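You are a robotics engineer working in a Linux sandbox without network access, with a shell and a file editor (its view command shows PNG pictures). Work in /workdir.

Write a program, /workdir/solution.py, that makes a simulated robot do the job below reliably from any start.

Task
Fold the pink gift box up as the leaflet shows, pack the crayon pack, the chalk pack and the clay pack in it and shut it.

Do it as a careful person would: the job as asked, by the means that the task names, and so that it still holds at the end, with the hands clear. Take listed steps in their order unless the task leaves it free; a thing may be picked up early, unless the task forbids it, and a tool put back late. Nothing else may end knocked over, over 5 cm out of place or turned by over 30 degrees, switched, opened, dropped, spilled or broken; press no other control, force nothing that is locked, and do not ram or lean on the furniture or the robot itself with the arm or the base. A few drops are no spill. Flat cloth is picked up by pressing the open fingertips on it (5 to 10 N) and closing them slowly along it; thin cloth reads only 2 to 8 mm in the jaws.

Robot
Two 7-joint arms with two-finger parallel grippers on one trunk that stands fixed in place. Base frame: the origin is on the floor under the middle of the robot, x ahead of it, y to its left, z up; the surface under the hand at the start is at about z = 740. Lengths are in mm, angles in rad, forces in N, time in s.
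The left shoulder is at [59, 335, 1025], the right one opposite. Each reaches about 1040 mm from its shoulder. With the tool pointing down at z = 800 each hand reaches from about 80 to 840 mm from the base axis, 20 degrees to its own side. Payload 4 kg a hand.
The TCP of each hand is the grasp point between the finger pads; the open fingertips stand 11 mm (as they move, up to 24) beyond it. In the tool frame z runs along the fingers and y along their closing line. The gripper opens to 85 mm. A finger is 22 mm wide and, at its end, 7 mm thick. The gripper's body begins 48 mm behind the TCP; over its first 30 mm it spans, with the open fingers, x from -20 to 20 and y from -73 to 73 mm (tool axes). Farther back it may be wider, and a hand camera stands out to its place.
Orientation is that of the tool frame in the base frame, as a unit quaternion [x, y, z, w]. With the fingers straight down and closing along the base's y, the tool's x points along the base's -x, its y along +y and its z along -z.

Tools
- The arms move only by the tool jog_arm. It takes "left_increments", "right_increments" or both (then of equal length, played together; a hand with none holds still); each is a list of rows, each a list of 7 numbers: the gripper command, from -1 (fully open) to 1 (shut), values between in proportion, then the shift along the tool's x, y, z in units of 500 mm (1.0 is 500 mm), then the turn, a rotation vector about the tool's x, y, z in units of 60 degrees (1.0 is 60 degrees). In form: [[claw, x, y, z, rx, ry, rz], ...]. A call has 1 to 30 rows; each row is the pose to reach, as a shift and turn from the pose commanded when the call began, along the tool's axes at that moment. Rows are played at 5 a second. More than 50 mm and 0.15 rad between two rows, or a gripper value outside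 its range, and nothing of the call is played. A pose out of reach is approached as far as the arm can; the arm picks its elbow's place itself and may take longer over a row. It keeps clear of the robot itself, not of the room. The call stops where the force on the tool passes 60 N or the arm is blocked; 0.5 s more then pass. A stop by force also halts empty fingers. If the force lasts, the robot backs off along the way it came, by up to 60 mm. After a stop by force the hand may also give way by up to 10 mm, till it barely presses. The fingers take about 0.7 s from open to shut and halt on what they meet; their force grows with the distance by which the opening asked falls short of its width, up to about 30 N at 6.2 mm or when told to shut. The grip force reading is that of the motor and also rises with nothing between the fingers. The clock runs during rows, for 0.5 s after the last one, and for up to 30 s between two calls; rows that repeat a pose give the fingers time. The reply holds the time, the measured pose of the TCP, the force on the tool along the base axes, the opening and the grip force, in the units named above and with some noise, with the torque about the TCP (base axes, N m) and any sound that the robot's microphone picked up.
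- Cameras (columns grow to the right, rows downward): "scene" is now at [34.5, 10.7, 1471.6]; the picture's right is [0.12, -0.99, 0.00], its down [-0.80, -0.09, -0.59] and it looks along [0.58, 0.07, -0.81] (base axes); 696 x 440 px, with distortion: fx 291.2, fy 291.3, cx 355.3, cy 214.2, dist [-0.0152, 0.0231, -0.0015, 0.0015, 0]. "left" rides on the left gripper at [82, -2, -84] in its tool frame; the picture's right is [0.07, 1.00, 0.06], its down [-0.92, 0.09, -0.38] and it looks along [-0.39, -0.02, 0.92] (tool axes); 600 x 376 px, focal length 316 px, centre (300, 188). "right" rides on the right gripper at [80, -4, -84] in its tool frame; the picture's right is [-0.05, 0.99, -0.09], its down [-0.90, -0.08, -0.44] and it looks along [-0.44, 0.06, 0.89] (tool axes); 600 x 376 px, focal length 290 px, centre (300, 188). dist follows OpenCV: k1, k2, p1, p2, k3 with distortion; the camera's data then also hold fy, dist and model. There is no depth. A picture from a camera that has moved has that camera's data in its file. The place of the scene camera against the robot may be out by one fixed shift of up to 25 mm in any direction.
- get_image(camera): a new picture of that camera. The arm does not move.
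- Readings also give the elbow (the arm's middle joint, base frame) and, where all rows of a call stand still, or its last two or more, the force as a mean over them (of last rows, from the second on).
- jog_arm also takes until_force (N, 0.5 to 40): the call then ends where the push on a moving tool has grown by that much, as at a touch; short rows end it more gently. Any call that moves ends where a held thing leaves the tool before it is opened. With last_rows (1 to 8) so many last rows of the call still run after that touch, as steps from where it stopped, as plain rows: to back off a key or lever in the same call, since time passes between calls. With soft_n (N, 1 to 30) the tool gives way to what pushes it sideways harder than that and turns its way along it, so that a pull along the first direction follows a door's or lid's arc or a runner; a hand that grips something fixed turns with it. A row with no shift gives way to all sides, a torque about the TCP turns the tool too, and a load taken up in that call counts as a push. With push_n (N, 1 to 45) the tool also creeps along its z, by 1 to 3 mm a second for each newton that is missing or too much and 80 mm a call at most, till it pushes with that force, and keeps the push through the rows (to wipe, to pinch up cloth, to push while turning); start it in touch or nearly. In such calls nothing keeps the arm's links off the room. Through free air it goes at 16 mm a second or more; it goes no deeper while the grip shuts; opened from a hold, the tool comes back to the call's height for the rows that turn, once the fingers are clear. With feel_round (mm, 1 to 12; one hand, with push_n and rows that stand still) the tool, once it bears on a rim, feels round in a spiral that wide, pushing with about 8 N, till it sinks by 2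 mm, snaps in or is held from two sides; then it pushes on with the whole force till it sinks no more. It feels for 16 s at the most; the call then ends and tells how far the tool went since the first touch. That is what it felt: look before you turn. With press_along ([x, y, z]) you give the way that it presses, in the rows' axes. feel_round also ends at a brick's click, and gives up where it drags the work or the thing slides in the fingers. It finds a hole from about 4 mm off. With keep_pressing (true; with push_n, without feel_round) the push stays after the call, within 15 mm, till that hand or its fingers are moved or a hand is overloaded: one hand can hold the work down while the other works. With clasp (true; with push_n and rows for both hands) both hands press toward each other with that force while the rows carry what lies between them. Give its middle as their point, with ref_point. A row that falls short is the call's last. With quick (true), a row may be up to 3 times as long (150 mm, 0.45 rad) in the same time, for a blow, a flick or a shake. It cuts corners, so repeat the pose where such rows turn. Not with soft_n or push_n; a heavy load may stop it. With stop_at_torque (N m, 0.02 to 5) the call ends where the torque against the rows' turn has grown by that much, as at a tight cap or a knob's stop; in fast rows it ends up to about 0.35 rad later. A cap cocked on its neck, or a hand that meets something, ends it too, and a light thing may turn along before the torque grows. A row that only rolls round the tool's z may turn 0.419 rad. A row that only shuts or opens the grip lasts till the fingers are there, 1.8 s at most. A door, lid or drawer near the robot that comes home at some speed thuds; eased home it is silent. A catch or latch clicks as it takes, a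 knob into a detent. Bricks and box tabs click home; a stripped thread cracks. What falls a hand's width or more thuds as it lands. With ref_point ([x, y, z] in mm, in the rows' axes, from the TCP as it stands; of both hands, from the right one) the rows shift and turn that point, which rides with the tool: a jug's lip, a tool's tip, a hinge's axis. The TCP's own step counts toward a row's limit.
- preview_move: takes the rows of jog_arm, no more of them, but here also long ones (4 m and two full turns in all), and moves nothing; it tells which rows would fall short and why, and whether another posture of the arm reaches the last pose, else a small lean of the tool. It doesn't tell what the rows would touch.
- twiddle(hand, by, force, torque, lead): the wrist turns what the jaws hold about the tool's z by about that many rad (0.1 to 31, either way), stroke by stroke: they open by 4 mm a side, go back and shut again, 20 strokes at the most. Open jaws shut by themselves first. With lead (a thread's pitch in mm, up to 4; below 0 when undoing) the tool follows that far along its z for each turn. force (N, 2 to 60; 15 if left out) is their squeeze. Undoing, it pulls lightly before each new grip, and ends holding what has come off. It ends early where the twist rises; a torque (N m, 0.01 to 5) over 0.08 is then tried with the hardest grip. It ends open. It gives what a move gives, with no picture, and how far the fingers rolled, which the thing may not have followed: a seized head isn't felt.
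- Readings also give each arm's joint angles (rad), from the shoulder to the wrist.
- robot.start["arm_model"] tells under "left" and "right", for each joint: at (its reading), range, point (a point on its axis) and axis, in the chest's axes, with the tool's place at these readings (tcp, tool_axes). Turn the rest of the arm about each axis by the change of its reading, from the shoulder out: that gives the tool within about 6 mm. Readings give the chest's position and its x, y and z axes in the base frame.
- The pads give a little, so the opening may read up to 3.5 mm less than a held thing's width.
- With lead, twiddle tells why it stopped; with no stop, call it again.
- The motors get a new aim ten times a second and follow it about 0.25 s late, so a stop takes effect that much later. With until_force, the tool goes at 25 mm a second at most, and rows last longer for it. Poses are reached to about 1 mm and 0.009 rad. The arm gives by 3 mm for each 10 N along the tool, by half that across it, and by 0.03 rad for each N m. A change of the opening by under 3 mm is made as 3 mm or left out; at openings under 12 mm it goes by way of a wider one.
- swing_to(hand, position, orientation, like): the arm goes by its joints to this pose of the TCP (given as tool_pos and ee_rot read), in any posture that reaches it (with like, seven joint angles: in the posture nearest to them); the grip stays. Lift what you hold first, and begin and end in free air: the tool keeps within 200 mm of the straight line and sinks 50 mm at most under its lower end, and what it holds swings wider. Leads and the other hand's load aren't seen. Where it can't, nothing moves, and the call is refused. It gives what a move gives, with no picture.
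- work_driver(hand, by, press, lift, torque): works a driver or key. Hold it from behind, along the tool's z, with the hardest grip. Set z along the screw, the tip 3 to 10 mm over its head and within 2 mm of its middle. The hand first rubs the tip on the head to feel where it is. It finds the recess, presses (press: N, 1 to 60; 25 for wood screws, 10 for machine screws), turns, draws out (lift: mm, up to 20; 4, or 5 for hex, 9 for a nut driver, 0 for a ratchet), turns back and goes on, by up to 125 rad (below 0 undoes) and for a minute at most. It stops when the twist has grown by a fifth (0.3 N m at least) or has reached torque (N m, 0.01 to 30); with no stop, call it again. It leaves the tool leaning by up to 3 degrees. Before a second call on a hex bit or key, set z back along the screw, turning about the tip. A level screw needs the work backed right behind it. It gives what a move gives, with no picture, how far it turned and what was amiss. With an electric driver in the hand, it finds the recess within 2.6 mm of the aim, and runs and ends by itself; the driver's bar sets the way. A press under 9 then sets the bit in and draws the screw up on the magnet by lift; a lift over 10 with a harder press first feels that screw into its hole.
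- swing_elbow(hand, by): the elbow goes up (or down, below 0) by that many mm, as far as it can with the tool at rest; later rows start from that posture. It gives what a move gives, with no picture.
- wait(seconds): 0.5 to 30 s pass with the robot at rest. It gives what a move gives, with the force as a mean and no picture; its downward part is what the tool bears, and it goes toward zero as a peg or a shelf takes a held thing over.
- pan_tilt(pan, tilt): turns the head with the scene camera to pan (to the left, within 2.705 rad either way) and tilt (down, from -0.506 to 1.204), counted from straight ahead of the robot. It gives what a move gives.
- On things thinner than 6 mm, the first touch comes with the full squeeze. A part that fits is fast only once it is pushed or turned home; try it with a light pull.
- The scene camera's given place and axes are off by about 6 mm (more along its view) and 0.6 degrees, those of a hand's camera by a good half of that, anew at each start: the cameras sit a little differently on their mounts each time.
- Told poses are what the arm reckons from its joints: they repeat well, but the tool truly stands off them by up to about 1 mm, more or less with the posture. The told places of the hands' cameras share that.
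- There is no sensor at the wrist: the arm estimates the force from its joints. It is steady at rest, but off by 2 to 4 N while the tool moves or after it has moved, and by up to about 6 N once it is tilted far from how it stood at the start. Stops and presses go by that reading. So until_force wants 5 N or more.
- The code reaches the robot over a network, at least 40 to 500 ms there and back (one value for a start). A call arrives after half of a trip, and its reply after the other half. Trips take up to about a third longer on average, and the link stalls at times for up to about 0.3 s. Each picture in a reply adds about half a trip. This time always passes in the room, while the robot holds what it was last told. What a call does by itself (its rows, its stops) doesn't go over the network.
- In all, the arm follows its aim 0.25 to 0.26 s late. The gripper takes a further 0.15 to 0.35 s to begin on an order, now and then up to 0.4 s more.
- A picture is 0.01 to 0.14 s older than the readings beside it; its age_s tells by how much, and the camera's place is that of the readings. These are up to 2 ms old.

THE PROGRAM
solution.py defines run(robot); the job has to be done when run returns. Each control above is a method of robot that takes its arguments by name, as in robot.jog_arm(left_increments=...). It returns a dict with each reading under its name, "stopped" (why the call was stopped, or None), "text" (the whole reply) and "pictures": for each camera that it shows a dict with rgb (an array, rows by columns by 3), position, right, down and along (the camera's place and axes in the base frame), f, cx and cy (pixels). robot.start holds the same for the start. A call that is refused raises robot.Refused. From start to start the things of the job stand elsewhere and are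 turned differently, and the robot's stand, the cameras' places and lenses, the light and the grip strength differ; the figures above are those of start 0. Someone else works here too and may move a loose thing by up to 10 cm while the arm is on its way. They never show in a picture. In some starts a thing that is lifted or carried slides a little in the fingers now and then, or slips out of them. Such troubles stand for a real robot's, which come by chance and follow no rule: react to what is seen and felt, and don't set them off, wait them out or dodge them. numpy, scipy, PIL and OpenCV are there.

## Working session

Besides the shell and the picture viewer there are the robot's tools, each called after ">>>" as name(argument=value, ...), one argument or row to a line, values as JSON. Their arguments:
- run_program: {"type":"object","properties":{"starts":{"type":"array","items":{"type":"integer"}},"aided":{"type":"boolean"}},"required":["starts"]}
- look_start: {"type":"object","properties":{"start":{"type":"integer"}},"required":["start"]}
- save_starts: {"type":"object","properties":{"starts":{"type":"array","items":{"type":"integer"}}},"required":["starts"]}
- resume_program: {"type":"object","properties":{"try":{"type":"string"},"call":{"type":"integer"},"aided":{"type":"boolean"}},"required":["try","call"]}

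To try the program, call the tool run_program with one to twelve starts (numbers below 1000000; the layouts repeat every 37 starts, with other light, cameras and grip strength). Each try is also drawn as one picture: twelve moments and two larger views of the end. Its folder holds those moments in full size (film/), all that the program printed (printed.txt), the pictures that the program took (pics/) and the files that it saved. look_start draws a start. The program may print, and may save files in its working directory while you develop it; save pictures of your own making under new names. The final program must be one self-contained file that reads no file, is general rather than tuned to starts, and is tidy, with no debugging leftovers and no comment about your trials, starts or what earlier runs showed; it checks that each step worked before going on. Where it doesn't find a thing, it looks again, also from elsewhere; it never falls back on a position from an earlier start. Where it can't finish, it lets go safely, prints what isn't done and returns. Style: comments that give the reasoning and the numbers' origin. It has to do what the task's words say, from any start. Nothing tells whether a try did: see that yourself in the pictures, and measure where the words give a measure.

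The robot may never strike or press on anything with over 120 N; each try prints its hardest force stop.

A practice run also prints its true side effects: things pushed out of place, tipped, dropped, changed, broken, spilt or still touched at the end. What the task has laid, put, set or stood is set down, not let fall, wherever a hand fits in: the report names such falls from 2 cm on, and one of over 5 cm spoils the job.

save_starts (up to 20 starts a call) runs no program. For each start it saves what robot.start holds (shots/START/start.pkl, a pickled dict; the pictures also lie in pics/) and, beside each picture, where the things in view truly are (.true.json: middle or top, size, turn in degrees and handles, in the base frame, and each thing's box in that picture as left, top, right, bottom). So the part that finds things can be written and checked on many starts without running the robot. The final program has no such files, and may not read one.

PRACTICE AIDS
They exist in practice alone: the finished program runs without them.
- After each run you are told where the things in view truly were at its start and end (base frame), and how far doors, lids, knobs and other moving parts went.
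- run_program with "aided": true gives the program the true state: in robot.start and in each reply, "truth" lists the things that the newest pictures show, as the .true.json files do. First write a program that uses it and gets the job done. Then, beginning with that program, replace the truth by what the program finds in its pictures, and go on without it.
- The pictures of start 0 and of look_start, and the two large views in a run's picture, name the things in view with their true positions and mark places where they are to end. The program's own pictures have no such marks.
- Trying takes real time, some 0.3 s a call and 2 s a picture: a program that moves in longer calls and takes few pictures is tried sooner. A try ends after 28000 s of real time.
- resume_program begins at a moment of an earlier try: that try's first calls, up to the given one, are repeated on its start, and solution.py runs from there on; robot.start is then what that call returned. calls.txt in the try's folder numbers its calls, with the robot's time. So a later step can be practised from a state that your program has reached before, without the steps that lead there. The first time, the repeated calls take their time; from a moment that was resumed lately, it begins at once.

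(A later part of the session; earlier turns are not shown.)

```bash
cd /workdir; cat build.py; cat dev/wrap.py; cat dev/ed.py; cat sum.sh last.sh
```

```text
# python3 build.py            -> final solution.py
# python3 build.py dev [first last [run]] [stub]  -> with logging wrapper (resume from run's state<first>.pkl)
import sys,glob,pickle,base64,zlib
a=sys.argv[1:]; fs=sorted(glob.glob('/workdir/src/*.py')); src=''.join(open(f).read() for f in fs)
if a:
    extra=[x for x in a[1:] if x.endswith('.py')]; a=[x for x in a if x not in extra]
    first,last=(int(a[1]),int(a[2])) if len(a)>2 else (0,99); st=''; n=0
    if first:
        d=sorted(glob.glob(f'/workdir/runs/{a[3]}*'))[0]; n,s=pickle.load(open(f'{d}/state{first}.pkl','rb')); st=base64.b64encode(zlib.compress(pickle.dumps(s))).decode(); print('resume',d.split('/')[-1],'call',n)
    line0=''.join(open(f).read() for f in fs[:-1]).count('\n')
    src+=f"\nFIRST,LAST,CALL0,LINE0={first},{last},{n},{line0}\nSTATE='{st}'\n"+open('/workdir/dev/wrap.py').read()+''.join(open('/workdir/dev/'+x).read() for x in extra)
compile(src,'solution.py','exec'); open('/workdir/solution.py','w').write(src)


# ======== dev wrapper
import sys, pickle, builtins, time, base64, zlib, traceback
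def log(*a): builtins.print(*a, file=open('log.txt', 'a'))
SH={'back wall':'B','front wall':'F','left outer wall':'LO','right outer wall':'RO','left back ear':'lbe','right back ear':'rbe','left front ear':'lfe','right front ear':'rfe','left wall top':'LT','right wall top':'RT','lid':'lid','left inner wall':'LI','right inner wall':'RI','left lid wing':'lw','right lid wing':'rw','tuck flap':'tk'}
def true_box(T):
    B=T.get('pink gift box')
    if not B: return None
    M={'back wall':(56.6,0),'front wall':(-56.6,0),'left outer wall':(0,93.3),'right outer wall':(0,-93.3)}
    X=[(m,T['pink gift box '+k]['pivot']) for k,m in M.items() if 'pink gift box '+k in T]+[((0,0),B['centre'])]
    m=np.array([x[0] for x in X]);p=np.array([x[1][:2] for x in X]); yaw=wrap(B['yaw']+90)
    if len(X)>=4:
        m0=m-m.mean(0);p0=p-p.mean(0)
        yaw+=wrap(np.degrees(np.arctan2((m0[:,0]*p0[:,1]-m0[:,1]*p0[:,0]).sum(),(m0*p0).sum()))-yaw)/2
    return Box([*(p-m@turn(UP,yaw)[:2,:2].T).mean(0),(B['centre'][2]-1.5+B['foot_top_z'][0])/2],yaw)
class Spy:
    def __init__(s, robot):
        s.r=robot; s.start=robot.start; s.Refused=robot.Refused; s.n=CALL0; s.seen={}; s.job=None; s.T={}; s.last=robot.start; s.shown={}; s.cpu=time.process_time(); s.packs={}; s.txt={}
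    def __getattr__(s, name):
        def call(**k):
            cpu=time.process_time()-s.cpu
            out=getattr(s.r,name)(**k); s.n+=1
            f=sys._getframe(1); chain=[]
            while f and f.f_code.co_name!='run':
                if f.f_code.co_name not in('move','drive','<genexpr>','<listcomp>','<dictcomp>','<lambda>','picture','hand_view','call','wait','attempt'): chain.append(f)
                f=f.f_back
            tag='/'.join(dict.fromkeys(f.f_code.co_name[:11]+(str(f.f_lineno-LINE0) if f.f_code.co_name not in ('press','approach','swing','grip','let_go','lift_off') else '') for f in chain[:3][::-1][-2:]))
            T={t['name']:t for t in out.get('truth',[])}; s.T=T; j=s.job
            if name!='get_image': s.last=out
            o=f"{s.n} {s.last['time_s']:.0f}s {tag}"+('' if name=='jog_arm' else ' '+name+':'+str(k.get('camera','')))+(f' cpu{cpu:.1f}' if cpu>1.5 else '')
            tb=true_box(T)
            if tb: s.tb=tb
            if tb and j and j.box:
                t=f" box{','.join(f'{x:.0f}' for x in j.box.from_base(tb.place))} y{wrap(tb.yaw-j.box.yaw):.0f} t{T['pink gift box']['tilt']:.0f}".replace('-0','0')
                if t!=s.txt.get('b'): o+=t
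                s.txt['b']=t
            now={SH[n[14:]]:t['now'] for n,t in T.items() if n[14:] in SH}; s.seen.update(now)
            ch={n:a for n,a in now.items() if abs(a-s.shown.get(n,0))>1.5}; s.shown.update(ch)
            o+=''.join(f' {n}={a:.0f}' for n,a in ch.items())
            for n,t in T.items():
                if n.endswith(' pack') and j and j.box:
                    if n in s.packs and (np.linalg.norm(np.subtract(t['centre'],s.packs[n]['centre']))>1.5 or abs(t['yaw']-s.packs[n]['yaw'])>2):
                        o+=f" {n[:4]}{','.join(f'{x:.0f}' for x in j.box.from_base(np.array(t['centre'])))}y{wrap(t['yaw']-j.box.yaw,180):.0f}t{t['tilt']:.0f}"; s.packs[n]=t
                    s.packs.setdefault(n,t)
            if name=='get_image':
                pickle.dump(dict(pic=out['pictures'][k['camera']],cam=k['camera'],tag=[f.f_code.co_name for f in chain],truth=T,folds=dict(s.seen),state=state(j,0),last={a:b for a,b in s.last.items() if a not in('pictures','truth','arm_model')}),open(f'p{s.n:03d}.pkl','wb'))
            elif j and j.box:
                for h in('left','right'):
                    p=np.array(out[h+'_tool_pos']); R=Rotation.from_quat(out[h+'_ee_rot']).as_matrix()
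                    tip=j.box.from_base(p+R[:,2]*tip_length(np.clip(out[h+'_opening'],0,85)))
                    F=np.array(out[h+'_contact_force'])@j.box.axes
                    if h+'_increments' in k or np.linalg.norm(F-s.txt.get(h,0))>4:
                        s.txt[h]=F
                        o+=(f" |{h[0]} "+','.join(f'{x:.0f}' for x in tip)+(' F'+','.join(f'{x:.0f}' for x in F) if np.linalg.norm(F)>4 else '')+f" w{out[h+'_opening']:.1f}").replace('-0,','0,')
                for side in SIDES:
                    if NAME[side]+'_increments' in k:
                        q=np.array(out[NAME[side]+'_joint angles']); m=j.hands.model[side]
                        lim=[i+1 for i in range(7) if min(q[i]-m.low[i],m.high[i]-q[i])<.05]
                        if lim: o+=f' LIM{NAME[side][0]}{lim}'
            if name!='get_image': o+=' '+' '.join(l[:90] for l in out['text'].split('\n') if not re.match(r'(time_s|left|right|chest|head)',l))
            log(o); s.cpu=time.process_time()
            return out
        return call
def state(j,full=1):
    d={}
    for k,v in vars(j).items():
        if k in('robot','hands') or (k=='map' and not full): continue
        d[k]=('Holds',{s:h.__name__ for s,h in v.items()}) if k=='holds' else ('Box',v.place,v.yaw,v.folds) if isinstance(v,Box) else ('Map',v.grid.points[len(v.grid.points)//2,len(v.grid.points)//2],{a:b for a,b in vars(v).items() if a!='grid'}) if isinstance(v,TableMap) else ('Packs',{n:tuple(p) for n,p in v.items()}) if k in('packs','packed') else ('',v)
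    d['aim']=('',{s:tuple(p) for s,p in j.hands.aim.items()})
    return d
def restore(j,d):
    for k,v in d.items():
        if k=='aim': j.hands.aim={s:Pose(*p) for s,p in v[1].items()}; continue
        if v[0]=='Box': v=Box(*v[1:])
        elif v[0]=='Map': m=TableMap.__new__(TableMap); m.grid=Grid(v[1],600,4); vars(m).update(v[2]); v=m
        elif v[0]=='Holds': v={s:getattr(j,n) for s,n in v[1].items()}
        elif v[0]=='Packs': v={n:Pack(*p) for n,p in v[1].items()}
        else: v=v[1]
        setattr(j,k,v)
_arr=Hands.check_arrival
def check_arrival(s,side):
    a=s.aim[side]; _arr(s,side)
    if s.aim[side] is not a: log('  SHORT',NAME[side],round(np.linalg.norm(a.tcp-s.aim[side].tcp),1),round(angle_between(a,s.aim[side]),3),s.joints(side).round(2))
Hands.check_arrival=check_arrival
Job0,run0=Job,run
def print(*a): builtins.print(*a); log('PRINT',*a)
class Job(Job0):
    def __init__(s,robot):
        Job0.__init__(s,robot); robot.job=s; robot.i=-1
        if STATE: restore(s,pickle.loads(zlib.decompress(base64.b64decode(STATE))))
    def attempt(s,step,*a):
        s.robot.i+=1; i=s.robot.i
        if i<FIRST: return
        if i>LAST: raise SystemExit
        log('==',i,step.__name__,*a,'call',s.robot.n); pickle.dump((s.robot.n,state(s)),open(f'state{i}.pkl','wb'))
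        return Job0.attempt(s,step,*a)
    def clear_hands(s):
        s.robot.get_image(camera='scene'); Job0.clear_hands(s); s.robot.get_image(camera='scene')
    def look(s,side):
        old=s.box; v=Job0.look(s,side); tb=true_box(s.robot.T)
        d=lambda a,b:','.join(f'{x:.1f}' for x in(*a.from_base(b.place)[:2],wrap(b.yaw-a.yaw)))
        log('  LOOK moved',d(old,s.box),'err',d(tb,s.box) if tb else ''); return v
    def check(s,side,wanted):
        try: Job0.check(s,side,wanted)
        finally: log('  CHECK',{n:s.box.folds[n] for n in wanted})
    def plan_pick(s,pack,slot):
        p=Job0.plan_pick(s,pack,slot); log('  PLAN',pack.name,s.box.from_base(pack.centre).round(),np.round(p[:3]),round(pack.width,1)); return p
def run(robot):
    try: run0(Spy(robot))
    except SystemExit: pass
    except Exception: log(traceback.format_exc()); raise
    log('END')
def sub(p,*pairs):
    s=open(p).read()
    for a,b in pairs:
        assert s.count(a)==1,(a,s.count(a)); s=s.replace(a,b)
    open(p,'w').write(s)
def between(p,a,b,new):
    s=open(p).read(); i=s.index(a); j=s.index(b,i) if b else len(s); open(p,'w').write(s[:i]+new+s[j:])
A,B,C,D,E=('/workdir/src/'+n+'.py' for n in('a_base','b_arms','c_vision','d_paths','e_job'))
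for d in /workdir/runs/$1*; do echo "#### $(basename $d) $(grep -c . $d/log.txt) lines"; awk '/^==/{s=$2" "$3} /PRINT|SHORT|LIM|Error|thud|crack/{print "  ["s"]",substr($0,1,170)}' $d/log.txt | head -${2:-8}; done
d=$(ls -d /workdir/runs/* | tail -1); cat $d/log.txt
```

```bash
cd /workdir && cat src/c_vision.py src/d_paths.py
```

```text
# ---------------------------------------------------------------- the box as a model

Panel = namedtuple("Panel", "parent crease outward outline")
FRONT, BACK = -1, 1


def blank_panels():
    """Each panel with its crease and its outline (u, v) on the flat blank."""
    def both_sides(half):
        return half + [(u, -v) for u, v in half[::-1]]

    def both_ends(half):
        return half + [(-u, v) for u, v in half[::-1]]

    panels = {
        "floor": Panel(None, 0, (0, 0), both_sides([(-FLOOR_U, FLOOR_V), (FLOOR_U, FLOOR_V)])),
        "front": Panel("floor", FLOOR_U, (-1, 0),
                       both_sides([(-FLOOR_U, EAR_V), (-114.9, EAR_V), (-114.9, 10), (-108, 7), (-105, 2)])),
        "back": Panel("floor", FLOOR_U, (1, 0), both_sides([(FLOOR_U, EAR_V), (114.6, EAR_V)])),
        "lid": Panel("back", 114.6, (1, 0), both_sides([(114.6, LID_V), (222.5, LID_V)])),
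        "tuck": Panel("lid", 222.5, (1, 0),
                      both_sides([(222.5, 77.8), (256, 77.8), (265, 75.3), (271, 70), (275.5, 63), (276.5, 56)])),
    }
    for side in SIDES:
        def add(name, parent, crease, outline):
            panels[name, side] = Panel(parent, crease, (0, side), [(u, side * v) for u, v in outline])

        for end, wall in ((FRONT, "front"), (BACK, "back")):
            ear = ((59, EAR_V), (59, 142.7), (97, 142.7), (111.2, 116.5), (112.6, EAR_V))
            add(wall + " ear", wall, EAR_V, [(end * u, v) for u, v in ear])
        add("outer", "floor", FLOOR_V, both_ends([(58.1, FLOOR_V), (58.1, 151.3)]))
        add("top", ("outer", side), 151.3, both_ends([(54, 151.3), (54, 157.8)]))
        tab = ((40.5, 214.4), (39.5, 217.1), (20, 217.1), (19, 214.4))
        add("inner", ("top", side), 157.8, both_ends([(54, 157.8), (51, 214.4), *tab]))
        bow = ((116, LID_V), (121, 96), (132, 110.5), (147, 122), (165, 131.3))
        add("wing", "lid", LID_V, [*bow, (201, 131.3), (218.3, LID_V)])
    return panels


PANELS = blank_panels()


def along_outline(outline, spacing=5):
    """Points on a closed outline, clear of its corners, and its outward normal at each."""
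    corners = np.array(outline, float)
    sense = np.sign(cv2.contourArea(corners.astype(np.float32), oriented=True))
    points, normals = [], []
    for a, b in zip(corners, np.roll(corners, -1, axis=0)):
        length = np.linalg.norm(b - a)
        for t in np.linspace(0, 1, int(length / spacing) + 1)[1:-1]:
            points.append(a + t * (b - a))
            normals.append(sense * np.array([b[1] - a[1], a[0] - b[0]]) / length)
    return np.array(points), np.array(normals)


class Box:
    """Where the box stands, and by how much its creases are folded."""

    def __init__(self, place, yaw, folds=()):
        self.place, self.yaw, self.folds = np.array(place, float), yaw, dict(folds)
        self.axes = turn(UP, yaw)

    def moved(self, x, y, yaw):
        return Box(self.place + (x, y, 0), self.yaw + yaw, self.folds)

    def folded(self, folds):
        return Box(self.place, self.yaw, {**self.folds, **folds})

    def to_base(self, points):
        return self.place + np.asarray(points, float) @ self.axes.T

    def from_base(self, points):
        return (points - self.place) @ self.axes

    def pose_to_base(self, pose):
        return Pose(self.to_base(pose.tcp), self.axes @ pose.axes, pose.opening)

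    def pose_from_base(self, pose):
        return Pose(self.from_base(pose.tcp), self.axes.T @ pose.axes, pose.opening)

    def on_face(self, name, flat, eye):
        """Blank points (u, v) of a panel in the box frame, on the face turned to the eye."""
        points, normal = np.c_[flat, np.zeros(len(flat))], UP
        while name != "floor":
            parent, crease, (u, v), _ = PANELS[name]
            hinge, fold = crease * np.array([u, v, 0]), turn((v, -u, 0), self.folds.get(name, 0))
            points, normal, name = hinge + (points - hinge) @ fold.T, fold @ normal, parent
        return points + MID * (UP + normal * np.sign(normal @ (self.from_base(eye) - points[0])))


# ---------------------------------------------------------------- pictures

class View:
    """A picture and its camera. mount corrects the camera's told pose: a shift (mm)
    and a turn (degrees) along the camera's own axes."""

    def __init__(self, picture, mount=np.zeros(6)):
        self.picture = picture
        axes = np.column_stack([picture["right"], picture["down"], picture["along"]])
        self.place = picture["position"] + axes @ mount[:3]
        self.axes = axes @ cv2.Rodrigues(np.radians(mount[3:]))[0]

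    def project(self, points):
        picture = self.picture
        x, y, z = np.moveaxis((points - self.place) @ self.axes, -1, 0)
        x, y = (np.clip(c / np.maximum(z, 1), -20, 20) for c in (x, y))
        k1, k2, p1, p2, k3 = picture.get("dist", np.zeros(5))
        r = np.minimum(x * x + y * y, 2.5)      # the polynomial only holds within the picture
        gain = 1 + k1 * r + k2 * r ** 2 + k3 * r ** 3
        x, y = (x * gain + 2 * p1 * x * y + p2 * (r + 2 * x * x),
                y * gain + 2 * p2 * x * y + p1 * (r + 2 * y * y))
        return np.stack([picture["cx"] + picture["f"] * x, picture["cy"] + picture.get("fy", picture["f"]) * y], -1)

    def colours(self, pixels):
        """The colours at a 2-D array of pixels; NaN outside the picture."""
        return pick(self.picture["rgb"], pixels)

    def plan_view(self, grid):
        return self.colours(self.project(grid.points))


def pick(image, pixels):
    pixels = np.clip(pixels, -9, 9999).astype(np.float32)
    return cv2.remap(image.astype(np.float32), pixels, None, cv2.INTER_LINEAR, borderValue=(np.nan,) * 3)


class Grid:
    """Square cells on a level plane round a point; rows run along x, columns along y."""

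    def __init__(self, centre, radius, cell):
        steps = np.arange(-(radius // cell), radius // cell + 1) * cell
        x, y = np.meshgrid(steps, steps, indexing="ij")
        self.points, self.cell = np.stack([x, y, 0 * x], -1) + np.array(centre, float), cell

    def cells(self, points):
        """Column and row of points."""
        return (points - self.points[0, 0])[..., 1::-1] / self.cell

    def paint(self, polygons):
        return paint(self.points.shape, [self.cells(p) for p in polygons])


def paint(shape, polygons):
    mask = np.zeros(shape[:2], np.uint8)
    for polygon in polygons:
        cv2.fillPoly(mask, [np.round(16 * polygon).astype(np.int32)], 1, shift=4)
    return mask


def tint(rgb):
    """How far red and blue outweigh green; a log ratio, which shadows leave as it is."""
    return np.log((rgb[..., 0] + rgb[..., 2] + 16) / (2 * rgb[..., 1] + 16))


PINK = 0.21     # whatever the colour cast, the card's tint lies this far above the table's


def faces(box, eye, names=PANELS):
    return [box.to_base(box.on_face(name, PANELS[name].outline, eye)) for name in names]


def find_blank(view, centre, radius):
    """Search a plan view for the flat blank's shape, at any turn. None if it isn't there."""
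    grid, patch = Grid(centre, radius + 300, 6), Grid((0, 0, 0), 312, 6)
    pink = tint(view.plan_view(grid))
    pink = np.nan_to_num(np.clip((pink - np.nanmedian(pink)) / PINK, 0, 1), nan=0.3)     # unseen: undecided
    best, box = 0.4, None
    for yaw in range(-180, 180, 2):
        shape = patch.paint(faces(Box((0, 0, 0), yaw), UP))
        border = cv2.dilate(shape, np.ones((11, 11))) - shape
        contrast = cv2.filter2D(pink, -1, shape / shape.sum() - border / border.sum())
        if contrast.max() > best:
            best, box = contrast.max(), Box(grid.points.reshape(-1, 3)[contrast.argmax()], yaw)
    return box


def outline_in_view(view, box, name):
    """Points on a panel's outline (box frame), their pixels and the normals there."""
    flat, outward = along_outline(PANELS[name].outline)
    points = box.on_face(name, flat, view.place)
    pixels = view.project(box.to_base(points))
    ahead, out = (view.project(box.to_base(box.on_face(name, flat + step, view.place))) - pixels
                  for step in (outward[:, ::-1] * (1, -1), outward))
    normals = ahead[:, ::-1] * (1, -1) / (np.linalg.norm(ahead, axis=1, keepdims=True) + 1e-9)
    return points, pixels, normals * np.sign((normals * out).sum(1, keepdims=True))


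def edge_marks(view, box, names, reach):
    """Where these panels should stand out against the table, look for the step from pink
    to grey, up to reach pixels away. Gives model points, found pixels and normals."""
    points, pixels, normals = map(np.vstack, zip(*(outline_in_view(view, box, name) for name in names)))
    offsets = np.arange(-reach - 4, reach + 4.1, 0.25)
    lines = pixels[:, None] + offsets[:, None] * normals[:, None]
    model = pick(paint(view.picture["rgb"].shape, [view.project(f) for f in faces(box, view.place)]), lines)
    rgb = view.colours(lines)
    keep = (np.isfinite(rgb).all(axis=(1, 2)) & (model[:, offsets > 2] == 0).all(1)
            & (model[:, (offsets > -5) & (offsets < -2)] > 0).all(1))
    if not keep.any():
        return points[keep], pixels[keep], normals[keep]
    points, lines, normals, rgb = points[keep], lines[keep], normals[keep], rgb[keep]
    # Unlike the tint, the excess over green falls off evenly across a blurred edge,
    # toward black as well as toward grey.
    excess = rgb @ (1, -2 * np.exp(np.median(tint(rgb[:, -1]))), 1)
    fall = -ndimage.gaussian_filter1d(excess, 4, axis=1, order=1)
    each, at = np.arange(len(fall)), 16 + fall[:, 16:-16].argmax(1)
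    inside, outside = (each, at - 16), (each, at + 16)
    seen = ((tint(rgb[inside]) - tint(rgb[outside]) > 0.4 * PINK) & (abs(offsets[at]) < reach)
            & (rgb[outside][:, 1] > 0.5 * rgb[inside][:, 1]))       # else a black finger hides it
    return points[seen], lines[each, at][seen], normals[seen]


def misfit(view, box, marks):
    points, pixels, normals = marks
    return ((view.project(box.to_base(points)) - pixels) * normals).sum(1)


def best_fit(errors, x, scale):
    """Gauss-Newton steps in which errors well over scale hardly count."""
    for _ in range(10):
        error = errors(x)
        slopes = np.column_stack([(errors(x + step) - error) / 0.01 for step in 0.01 * np.eye(len(x))])
        weighted = slopes.T / (1 + (error / scale) ** 2)
        x = x - np.linalg.solve(weighted @ slopes + 0.1 * np.eye(len(x)), weighted @ error)
    return x


REACHES = (20, 12, 6, 3)        # pixels; each round searches closer to the last fit


def locate(view, box, names):
    """The box's place and turn from the outline of these panels. None if it doesn't fit."""
    for reach in REACHES:
        marks = edge_marks(view, box, names, reach)
        if len(marks[0]) < 25:
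            return None
        box = box.moved(*best_fit(lambda x: misfit(view, box.moved(*x), marks), np.zeros(3), reach / 4))
    return box if np.median(abs(misfit(view, box, marks))) < 1 else None


def family(name):
    """A panel and all that hangs on it."""
    return [name] + [n for child in PANELS if PANELS[child].parent == name for n in family(child)]


def pinkness(view):
    """1 on the card, -1 on the table and 0 where it is too dark to tell, as on the fingers."""
    rgb = cv2.GaussianBlur(view.picture["rgb"].astype(np.float32), (0, 0), 1)
    return np.clip(3 * (tint(rgb) - tint(grey_of(view))) / PINK - 1, -1, 1) * (rgb.max(-1) > 45)


def search(view, box):
    """Roughly where the box is after it has been pushed by up to 12 cm."""
    pink = pinkness(view)
    shapes = [box.from_base(face) for face in faces(box, view.place)]
    shifts = range(-120, 121, 15)
    return max((box.moved(*by) for by in product(shifts, shifts, range(-30, 31, 10))),
               key=lambda b: pink[paint(pink.shape, [view.project(b.to_base(s)) for s in shapes]) > 0].sum())


def fold_angle(view, box, name):
    """The fold at which the model's outlines lie best on the picture's edges, with nothing
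    but card where the panels that move with it would be."""
    smooth = cv2.GaussianBlur(np.log(view.picture["rgb"] + 25.0), (0, 0), 1)
    edges = np.tanh(cv2.morphologyEx(smooth, cv2.MORPH_GRADIENT, np.ones((3, 3))).max(-1) / 0.2) - 0.3
    no_card = pinkness(view).clip(-1, 0)

    def agreement(angle):
        shapes = dict(zip(PANELS, map(view.project, faces(box.folded({name: angle}), view.place))))
        lines = cv2.polylines(np.zeros(edges.shape, np.uint8), [p.round().astype(np.int32) for p in shapes.values()], True, 1, 3)
        return edges[lines > 0].sum() + 0.2 * no_card[paint(edges.shape, map(shapes.get, family(name))) > 0].sum()

    return max(range(-40, 160), key=agreement)


def calibrate(box, pictures):
    """The flat blank's pose and both hand cameras' mounts, from (side, picture) pairs.

    A mount's error turns with the hand and the blank does not, so pictures at several
    spins tell the two apart. The mounts are known to about 4 mm and 0.4 degrees.
    """
    spread = np.tile([4, 4, 4, 0.4, 0.4, 0.4], 2)

    def unpack(x):
        mounts = dict(zip(SIDES, np.split(x[3:] * spread, 2)))
        return box.moved(*x[:3]), mounts, [View(picture, mounts[side]) for side, picture in pictures]

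    def errors(x):
        blank, _, views = unpack(x)
        return np.concatenate([misfit(v, blank, m) for v, m in zip(views, marks)] + [x[3:]])

    x = np.zeros(15)
    for reach in REACHES:
        blank, _, views = unpack(x)
        marks = [edge_marks(view, blank, PANELS, reach) for view in views]
        x = best_fit(errors, x, reach / 4)
    if min(len(m[0]) for m in marks) < 60 or np.percentile(abs(errors(x)), 80) > 1.2:
        return None
    return unpack(x)[:2]


# Each pack's usual size and the hues of its wrapper. Sizes differ by up to 8 percent.
PACKS = {"clay": ((71, 40.5, 20), (205, 245)),
         "crayon": ((88, 46, 18), (38, 72)),
         "chalk": ((82, 42, 22), (105, 175))}
BOARD = 6.0         # the packs lie on a board of this thickness
Pack = namedtuple("Pack", "name centre yaw length width")


def hue_and_depth(rgb, grey):
    """Hue and saturation, with grey as the white point. Dark pixels count as pale."""
    rgb = np.nan_to_num(rgb / grey).astype(np.float32)
    return cv2.cvtColor(rgb, cv2.COLOR_RGB2HSV)[..., 0], np.ptp(rgb, axis=-1) / (rgb.max(-1) + 0.1)


def grey_of(view):
    """The colour of the table and floor, which make up most of the paler pixels."""
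    rgb = view.picture["rgb"][::4, ::4].reshape(-1, 3).astype(float)
    rgb = rgb[(rgb.min(1) > 0.6 * rgb.max(1)) & (rgb[:, 1] > 50)]
    return np.median(rgb[tint(rgb) <= np.median(tint(rgb))], axis=0)


def find_pack(view, name, centre, radius, tolerance, grey):
    """The patch of the wrapper's colour that is nearest to the pack in size, or None.

    centre lies at half the pack's height: there the outline of its top and of the sides
    that the camera sees comes out even about the true middle.
    """
    (length, width, height), (low, high) = PACKS[name]
    grid = Grid(centre, radius, 1 if radius < 250 else 2)
    hue, depth = hue_and_depth(view.plan_view(grid), grey)
    pack = None
    for least in (0.2, 0.3, 0.4):       # glare pales a wrapper, and the board is bluish
        wrapper = ((hue > low) & (hue < high) & (depth > least)).astype(np.uint8)
        for contour in cv2.findContours(cv2.morphologyEx(wrapper, cv2.MORPH_CLOSE, np.ones((3, 3))),
                                        cv2.RETR_EXTERNAL, cv2.CHAIN_APPROX_SIMPLE)[0]:
            rim = grid.points[contour[:, 0, 1], contour[:, 0, 0], :2]
            (x, y), (a, b), yaw = cv2.minAreaRect(rim.astype(np.float32))
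            yaw += 90 * (a < b)
            sight = (view.place - (x, y, centre[2])) @ turn(UP, yaw)
            size = (max(a, b), min(a, b)) - height * abs(sight[:2]) / sight[2]
            miss = abs(size / (length, width) - 1).sum()
            if miss < tolerance:
                tolerance, pack = miss, Pack(name, np.array([x, y, centre[2]]), yaw, *size)
    return pack


class TableMap:
    """What lies round the flat blank, from one picture of the head camera."""

    def __init__(self, view, blank, packs):
        self.grid = grid = Grid((500, 150, blank.place[2]), 600, 4)
        rgb, grey = np.nan_to_num(view.plan_view(grid)), grey_of(view)
        # Table and shadows are smooth. Things and the table's own edge show sharp detail,
        # and the blur widens them by some 15 mm, which serves as a margin. Specks don't count.
        bare = cv2.dilate(grid.paint(faces(blank, view.place)), np.ones((7, 7))) == 0
        fine, coarse = (cv2.GaussianBlur(np.log(rgb + 25) * bare[..., None], (0, 0), blur)
                        / (cv2.GaussianBlur(1.0 * bare, (0, 0), blur)[..., None] + 1e-6) for blur in (1, 2.7))
        detail = ndimage.binary_erosion(bare, iterations=2) & (abs(fine - coarse).max(-1) > 0.018)
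        labels = ndimage.label(detail)[0]
        self.things = detail & (np.bincount(labels.ravel()) > 100)[labels]
        # Whatever has a strong colour and is no pack may be as tall as a bottle.
        self.raised = (hue_and_depth(rgb, grey)[1] > 0.45) & (rgb.max(-1) > 0.6 * grey.mean())
        self.tall = self.raised.copy()
        for pack in packs:
            self.tall &= np.linalg.norm(grid.points - pack.centre, axis=-1) > 80

    def work_place(self):
        """Where to fold: on bare table, as near as may be to where both arms work best."""
        def strip(front, back, half):
            return [np.array([(front, -half, 0), (front, half, 0), (back, half, 0), (back, -half, 0)])]

        # The front wall may overhang the table. Beyond the side flaps, the fingers
        # need room over low things and the leaning hands need room over tall ones.
        lying = [face.clip((-48, -np.inf, 0)) for face in faces(Box((0, 0, 0), 0), UP)]
        needs = ((self.things, lying), (self.raised, strip(-45, 45, 270)), (self.tall, strip(-58, 220, 390)))
        patch, best = Grid((0, 0, 0), 460, self.grid.cell), np.inf
        x, y, _ = np.moveaxis(self.grid.points, -1, 0)
        for yaw in range(-30, 21, 5):
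            cost = ((x - 470) / 80) ** 2 + ((y - 150) / 100) ** 2 + (yaw / 20) ** 2
            for blocked, shapes in needs:
                zone = patch.paint([shape @ turn(UP, yaw).T for shape in shapes])
                cost = cost + 0.2 * cv2.filter2D(blocked.astype(np.float32), -1, zone.astype(np.float32))
            if cost.min() < best:
                best, place = cost.min(), Box(self.grid.points.reshape(-1, 3)[cost.argmin()], yaw)
        return place


# ---------------------------------------------------------------- poses, mostly in the box frame

def aside(side):
    """In the base frame: out of the head camera's sight, and over the tallest things."""
    return hand_at((500, side * 330, 1040), 0, side * 10, 90)


def home(side, spin=180, opening=0):
    """Beside and above the box: clear of it at every stage, and with all of it in view."""
    return hand_at((5, side * 170, 200), 5, side * 25, spin, opening)


def over_box(v):
    """The right hand in front of the open lid, its camera looking down into the box."""
    return hand_at((0, v, 110), -10, opening=85)


def on_wall(end, angle, radius, v, off=0):
    """A point of the front or back wall folded by angle, off mm outside its middle."""
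    return np.array([end * (FLOOR_U + radius * cos(angle) + off * sin(angle)), v,
                     MID + radius * sin(angle) - off * cos(angle)])


def on_raised_blank(angle, radius, v):
    """A point of the floor and front wall, raised as one about the back crease."""
    return np.array([FLOOR_U - radius * cos(angle), v, MID + radius * sin(angle)])


def on_flap(side, angle, radius):
    return np.array([0, side * (FLOOR_V + radius * cos(angle)), 1 + radius * sin(angle)])


def behind_back_wall(side, angle, radius, v):
    """The shut fingertips' front corner on the outside of the back wall or the lid."""
    return hand_at(on_wall(BACK, angle, radius, side * v, MID), np.interp(angle, (50, 90, 105), (0, 12, 0)),
                   side * 42, spot=(-FINGER, side * TIP, 0))


def ear_push(side, end, crease_v, height, first, last):
    """Two paths: the shut fingers push an ear or a wing round its upright crease from the
    first angle to the last, and they come back. They push 38 mm from the crease, and low
    down, so that the wall is not bent. The hand leans outward, and away from the lid."""
    corners = np.array([(x, k * y, z) for x in (-FINGER, FINGER) for k in (-1, 1)
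                        for y, z in ((TIP, 0), (BACKING, -6))])

    def pusher(angle, gap=0, up=0, radius=38):
        back, out = (-22, 42) if end == BACK else (8, 30)
        pose = hand_at((end * FLOOR_U, side * crease_v, height + up), back * np.clip(angle / 90, 0, 1), side * out)
        along = np.array([-end * sin(angle), side * cos(angle), 0])
        ahead = np.array([-end * cos(angle), -side * sin(angle), 0])
        return shifted(pose, radius * along - (MID + gap + (corners @ pose.axes.T @ ahead).max()) * ahead)

    return ([pusher(0, 25, 70, 85), pusher(first, 25, 0, 70), pusher(first, 25), *map(pusher, sweep(first, last, 7))],
            [*map(pusher, sweep(last, 80, 12)), pusher(80, 15, 70)])


def on_tuck(side, angle=0, opening=0):
    """Jaws round the tuck flap. As it is bent forward the lid leans back a little, which
    bends the crease further without bringing the wrist down on the table."""
    lid = 0.15 * angle
    point = (57.5 + LID * sin(lid) - 20 * sin(angle), side * 30, MID + WALL + LID * cos(lid) + 20 * cos(angle))
    return hand_at(point, -angle, side * 35, 90, opening)


def lid_contacts(lid, tuck, behind):
    """Points on the outside of lid and tuck flap, behind mm and 28 mm from their crease."""
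    def way(angle):
        return np.array([-sin(angle), 0, cos(angle)])

    crease = (57.5, -14, MID + WALL) + LID * way(lid)
    return (crease - behind * way(lid) + MID * way(lid - 90),
            crease + 28 * way(lid + tuck) + MID * way(lid + tuck - 90))


def on_lid(lid, behind, opening, back=0):
    """The right hand's rear fingertip on the lid; the other finger stands before the tuck."""
    return hand_at(lid_contacts(lid, 0, behind)[0], back, -25, 90, opening, (opening / 2, -FINGER, 0))


def astride_lid(lid, tuck):
    """One fingertip on the lid and one on the tuck flap: the opening sets their angle."""
    span = np.subtract(*lid_contacts(lid, tuck, 34))
    return on_lid(lid, 34, np.linalg.norm(span), np.degrees(np.arctan2(-span[2], span[0])))
```

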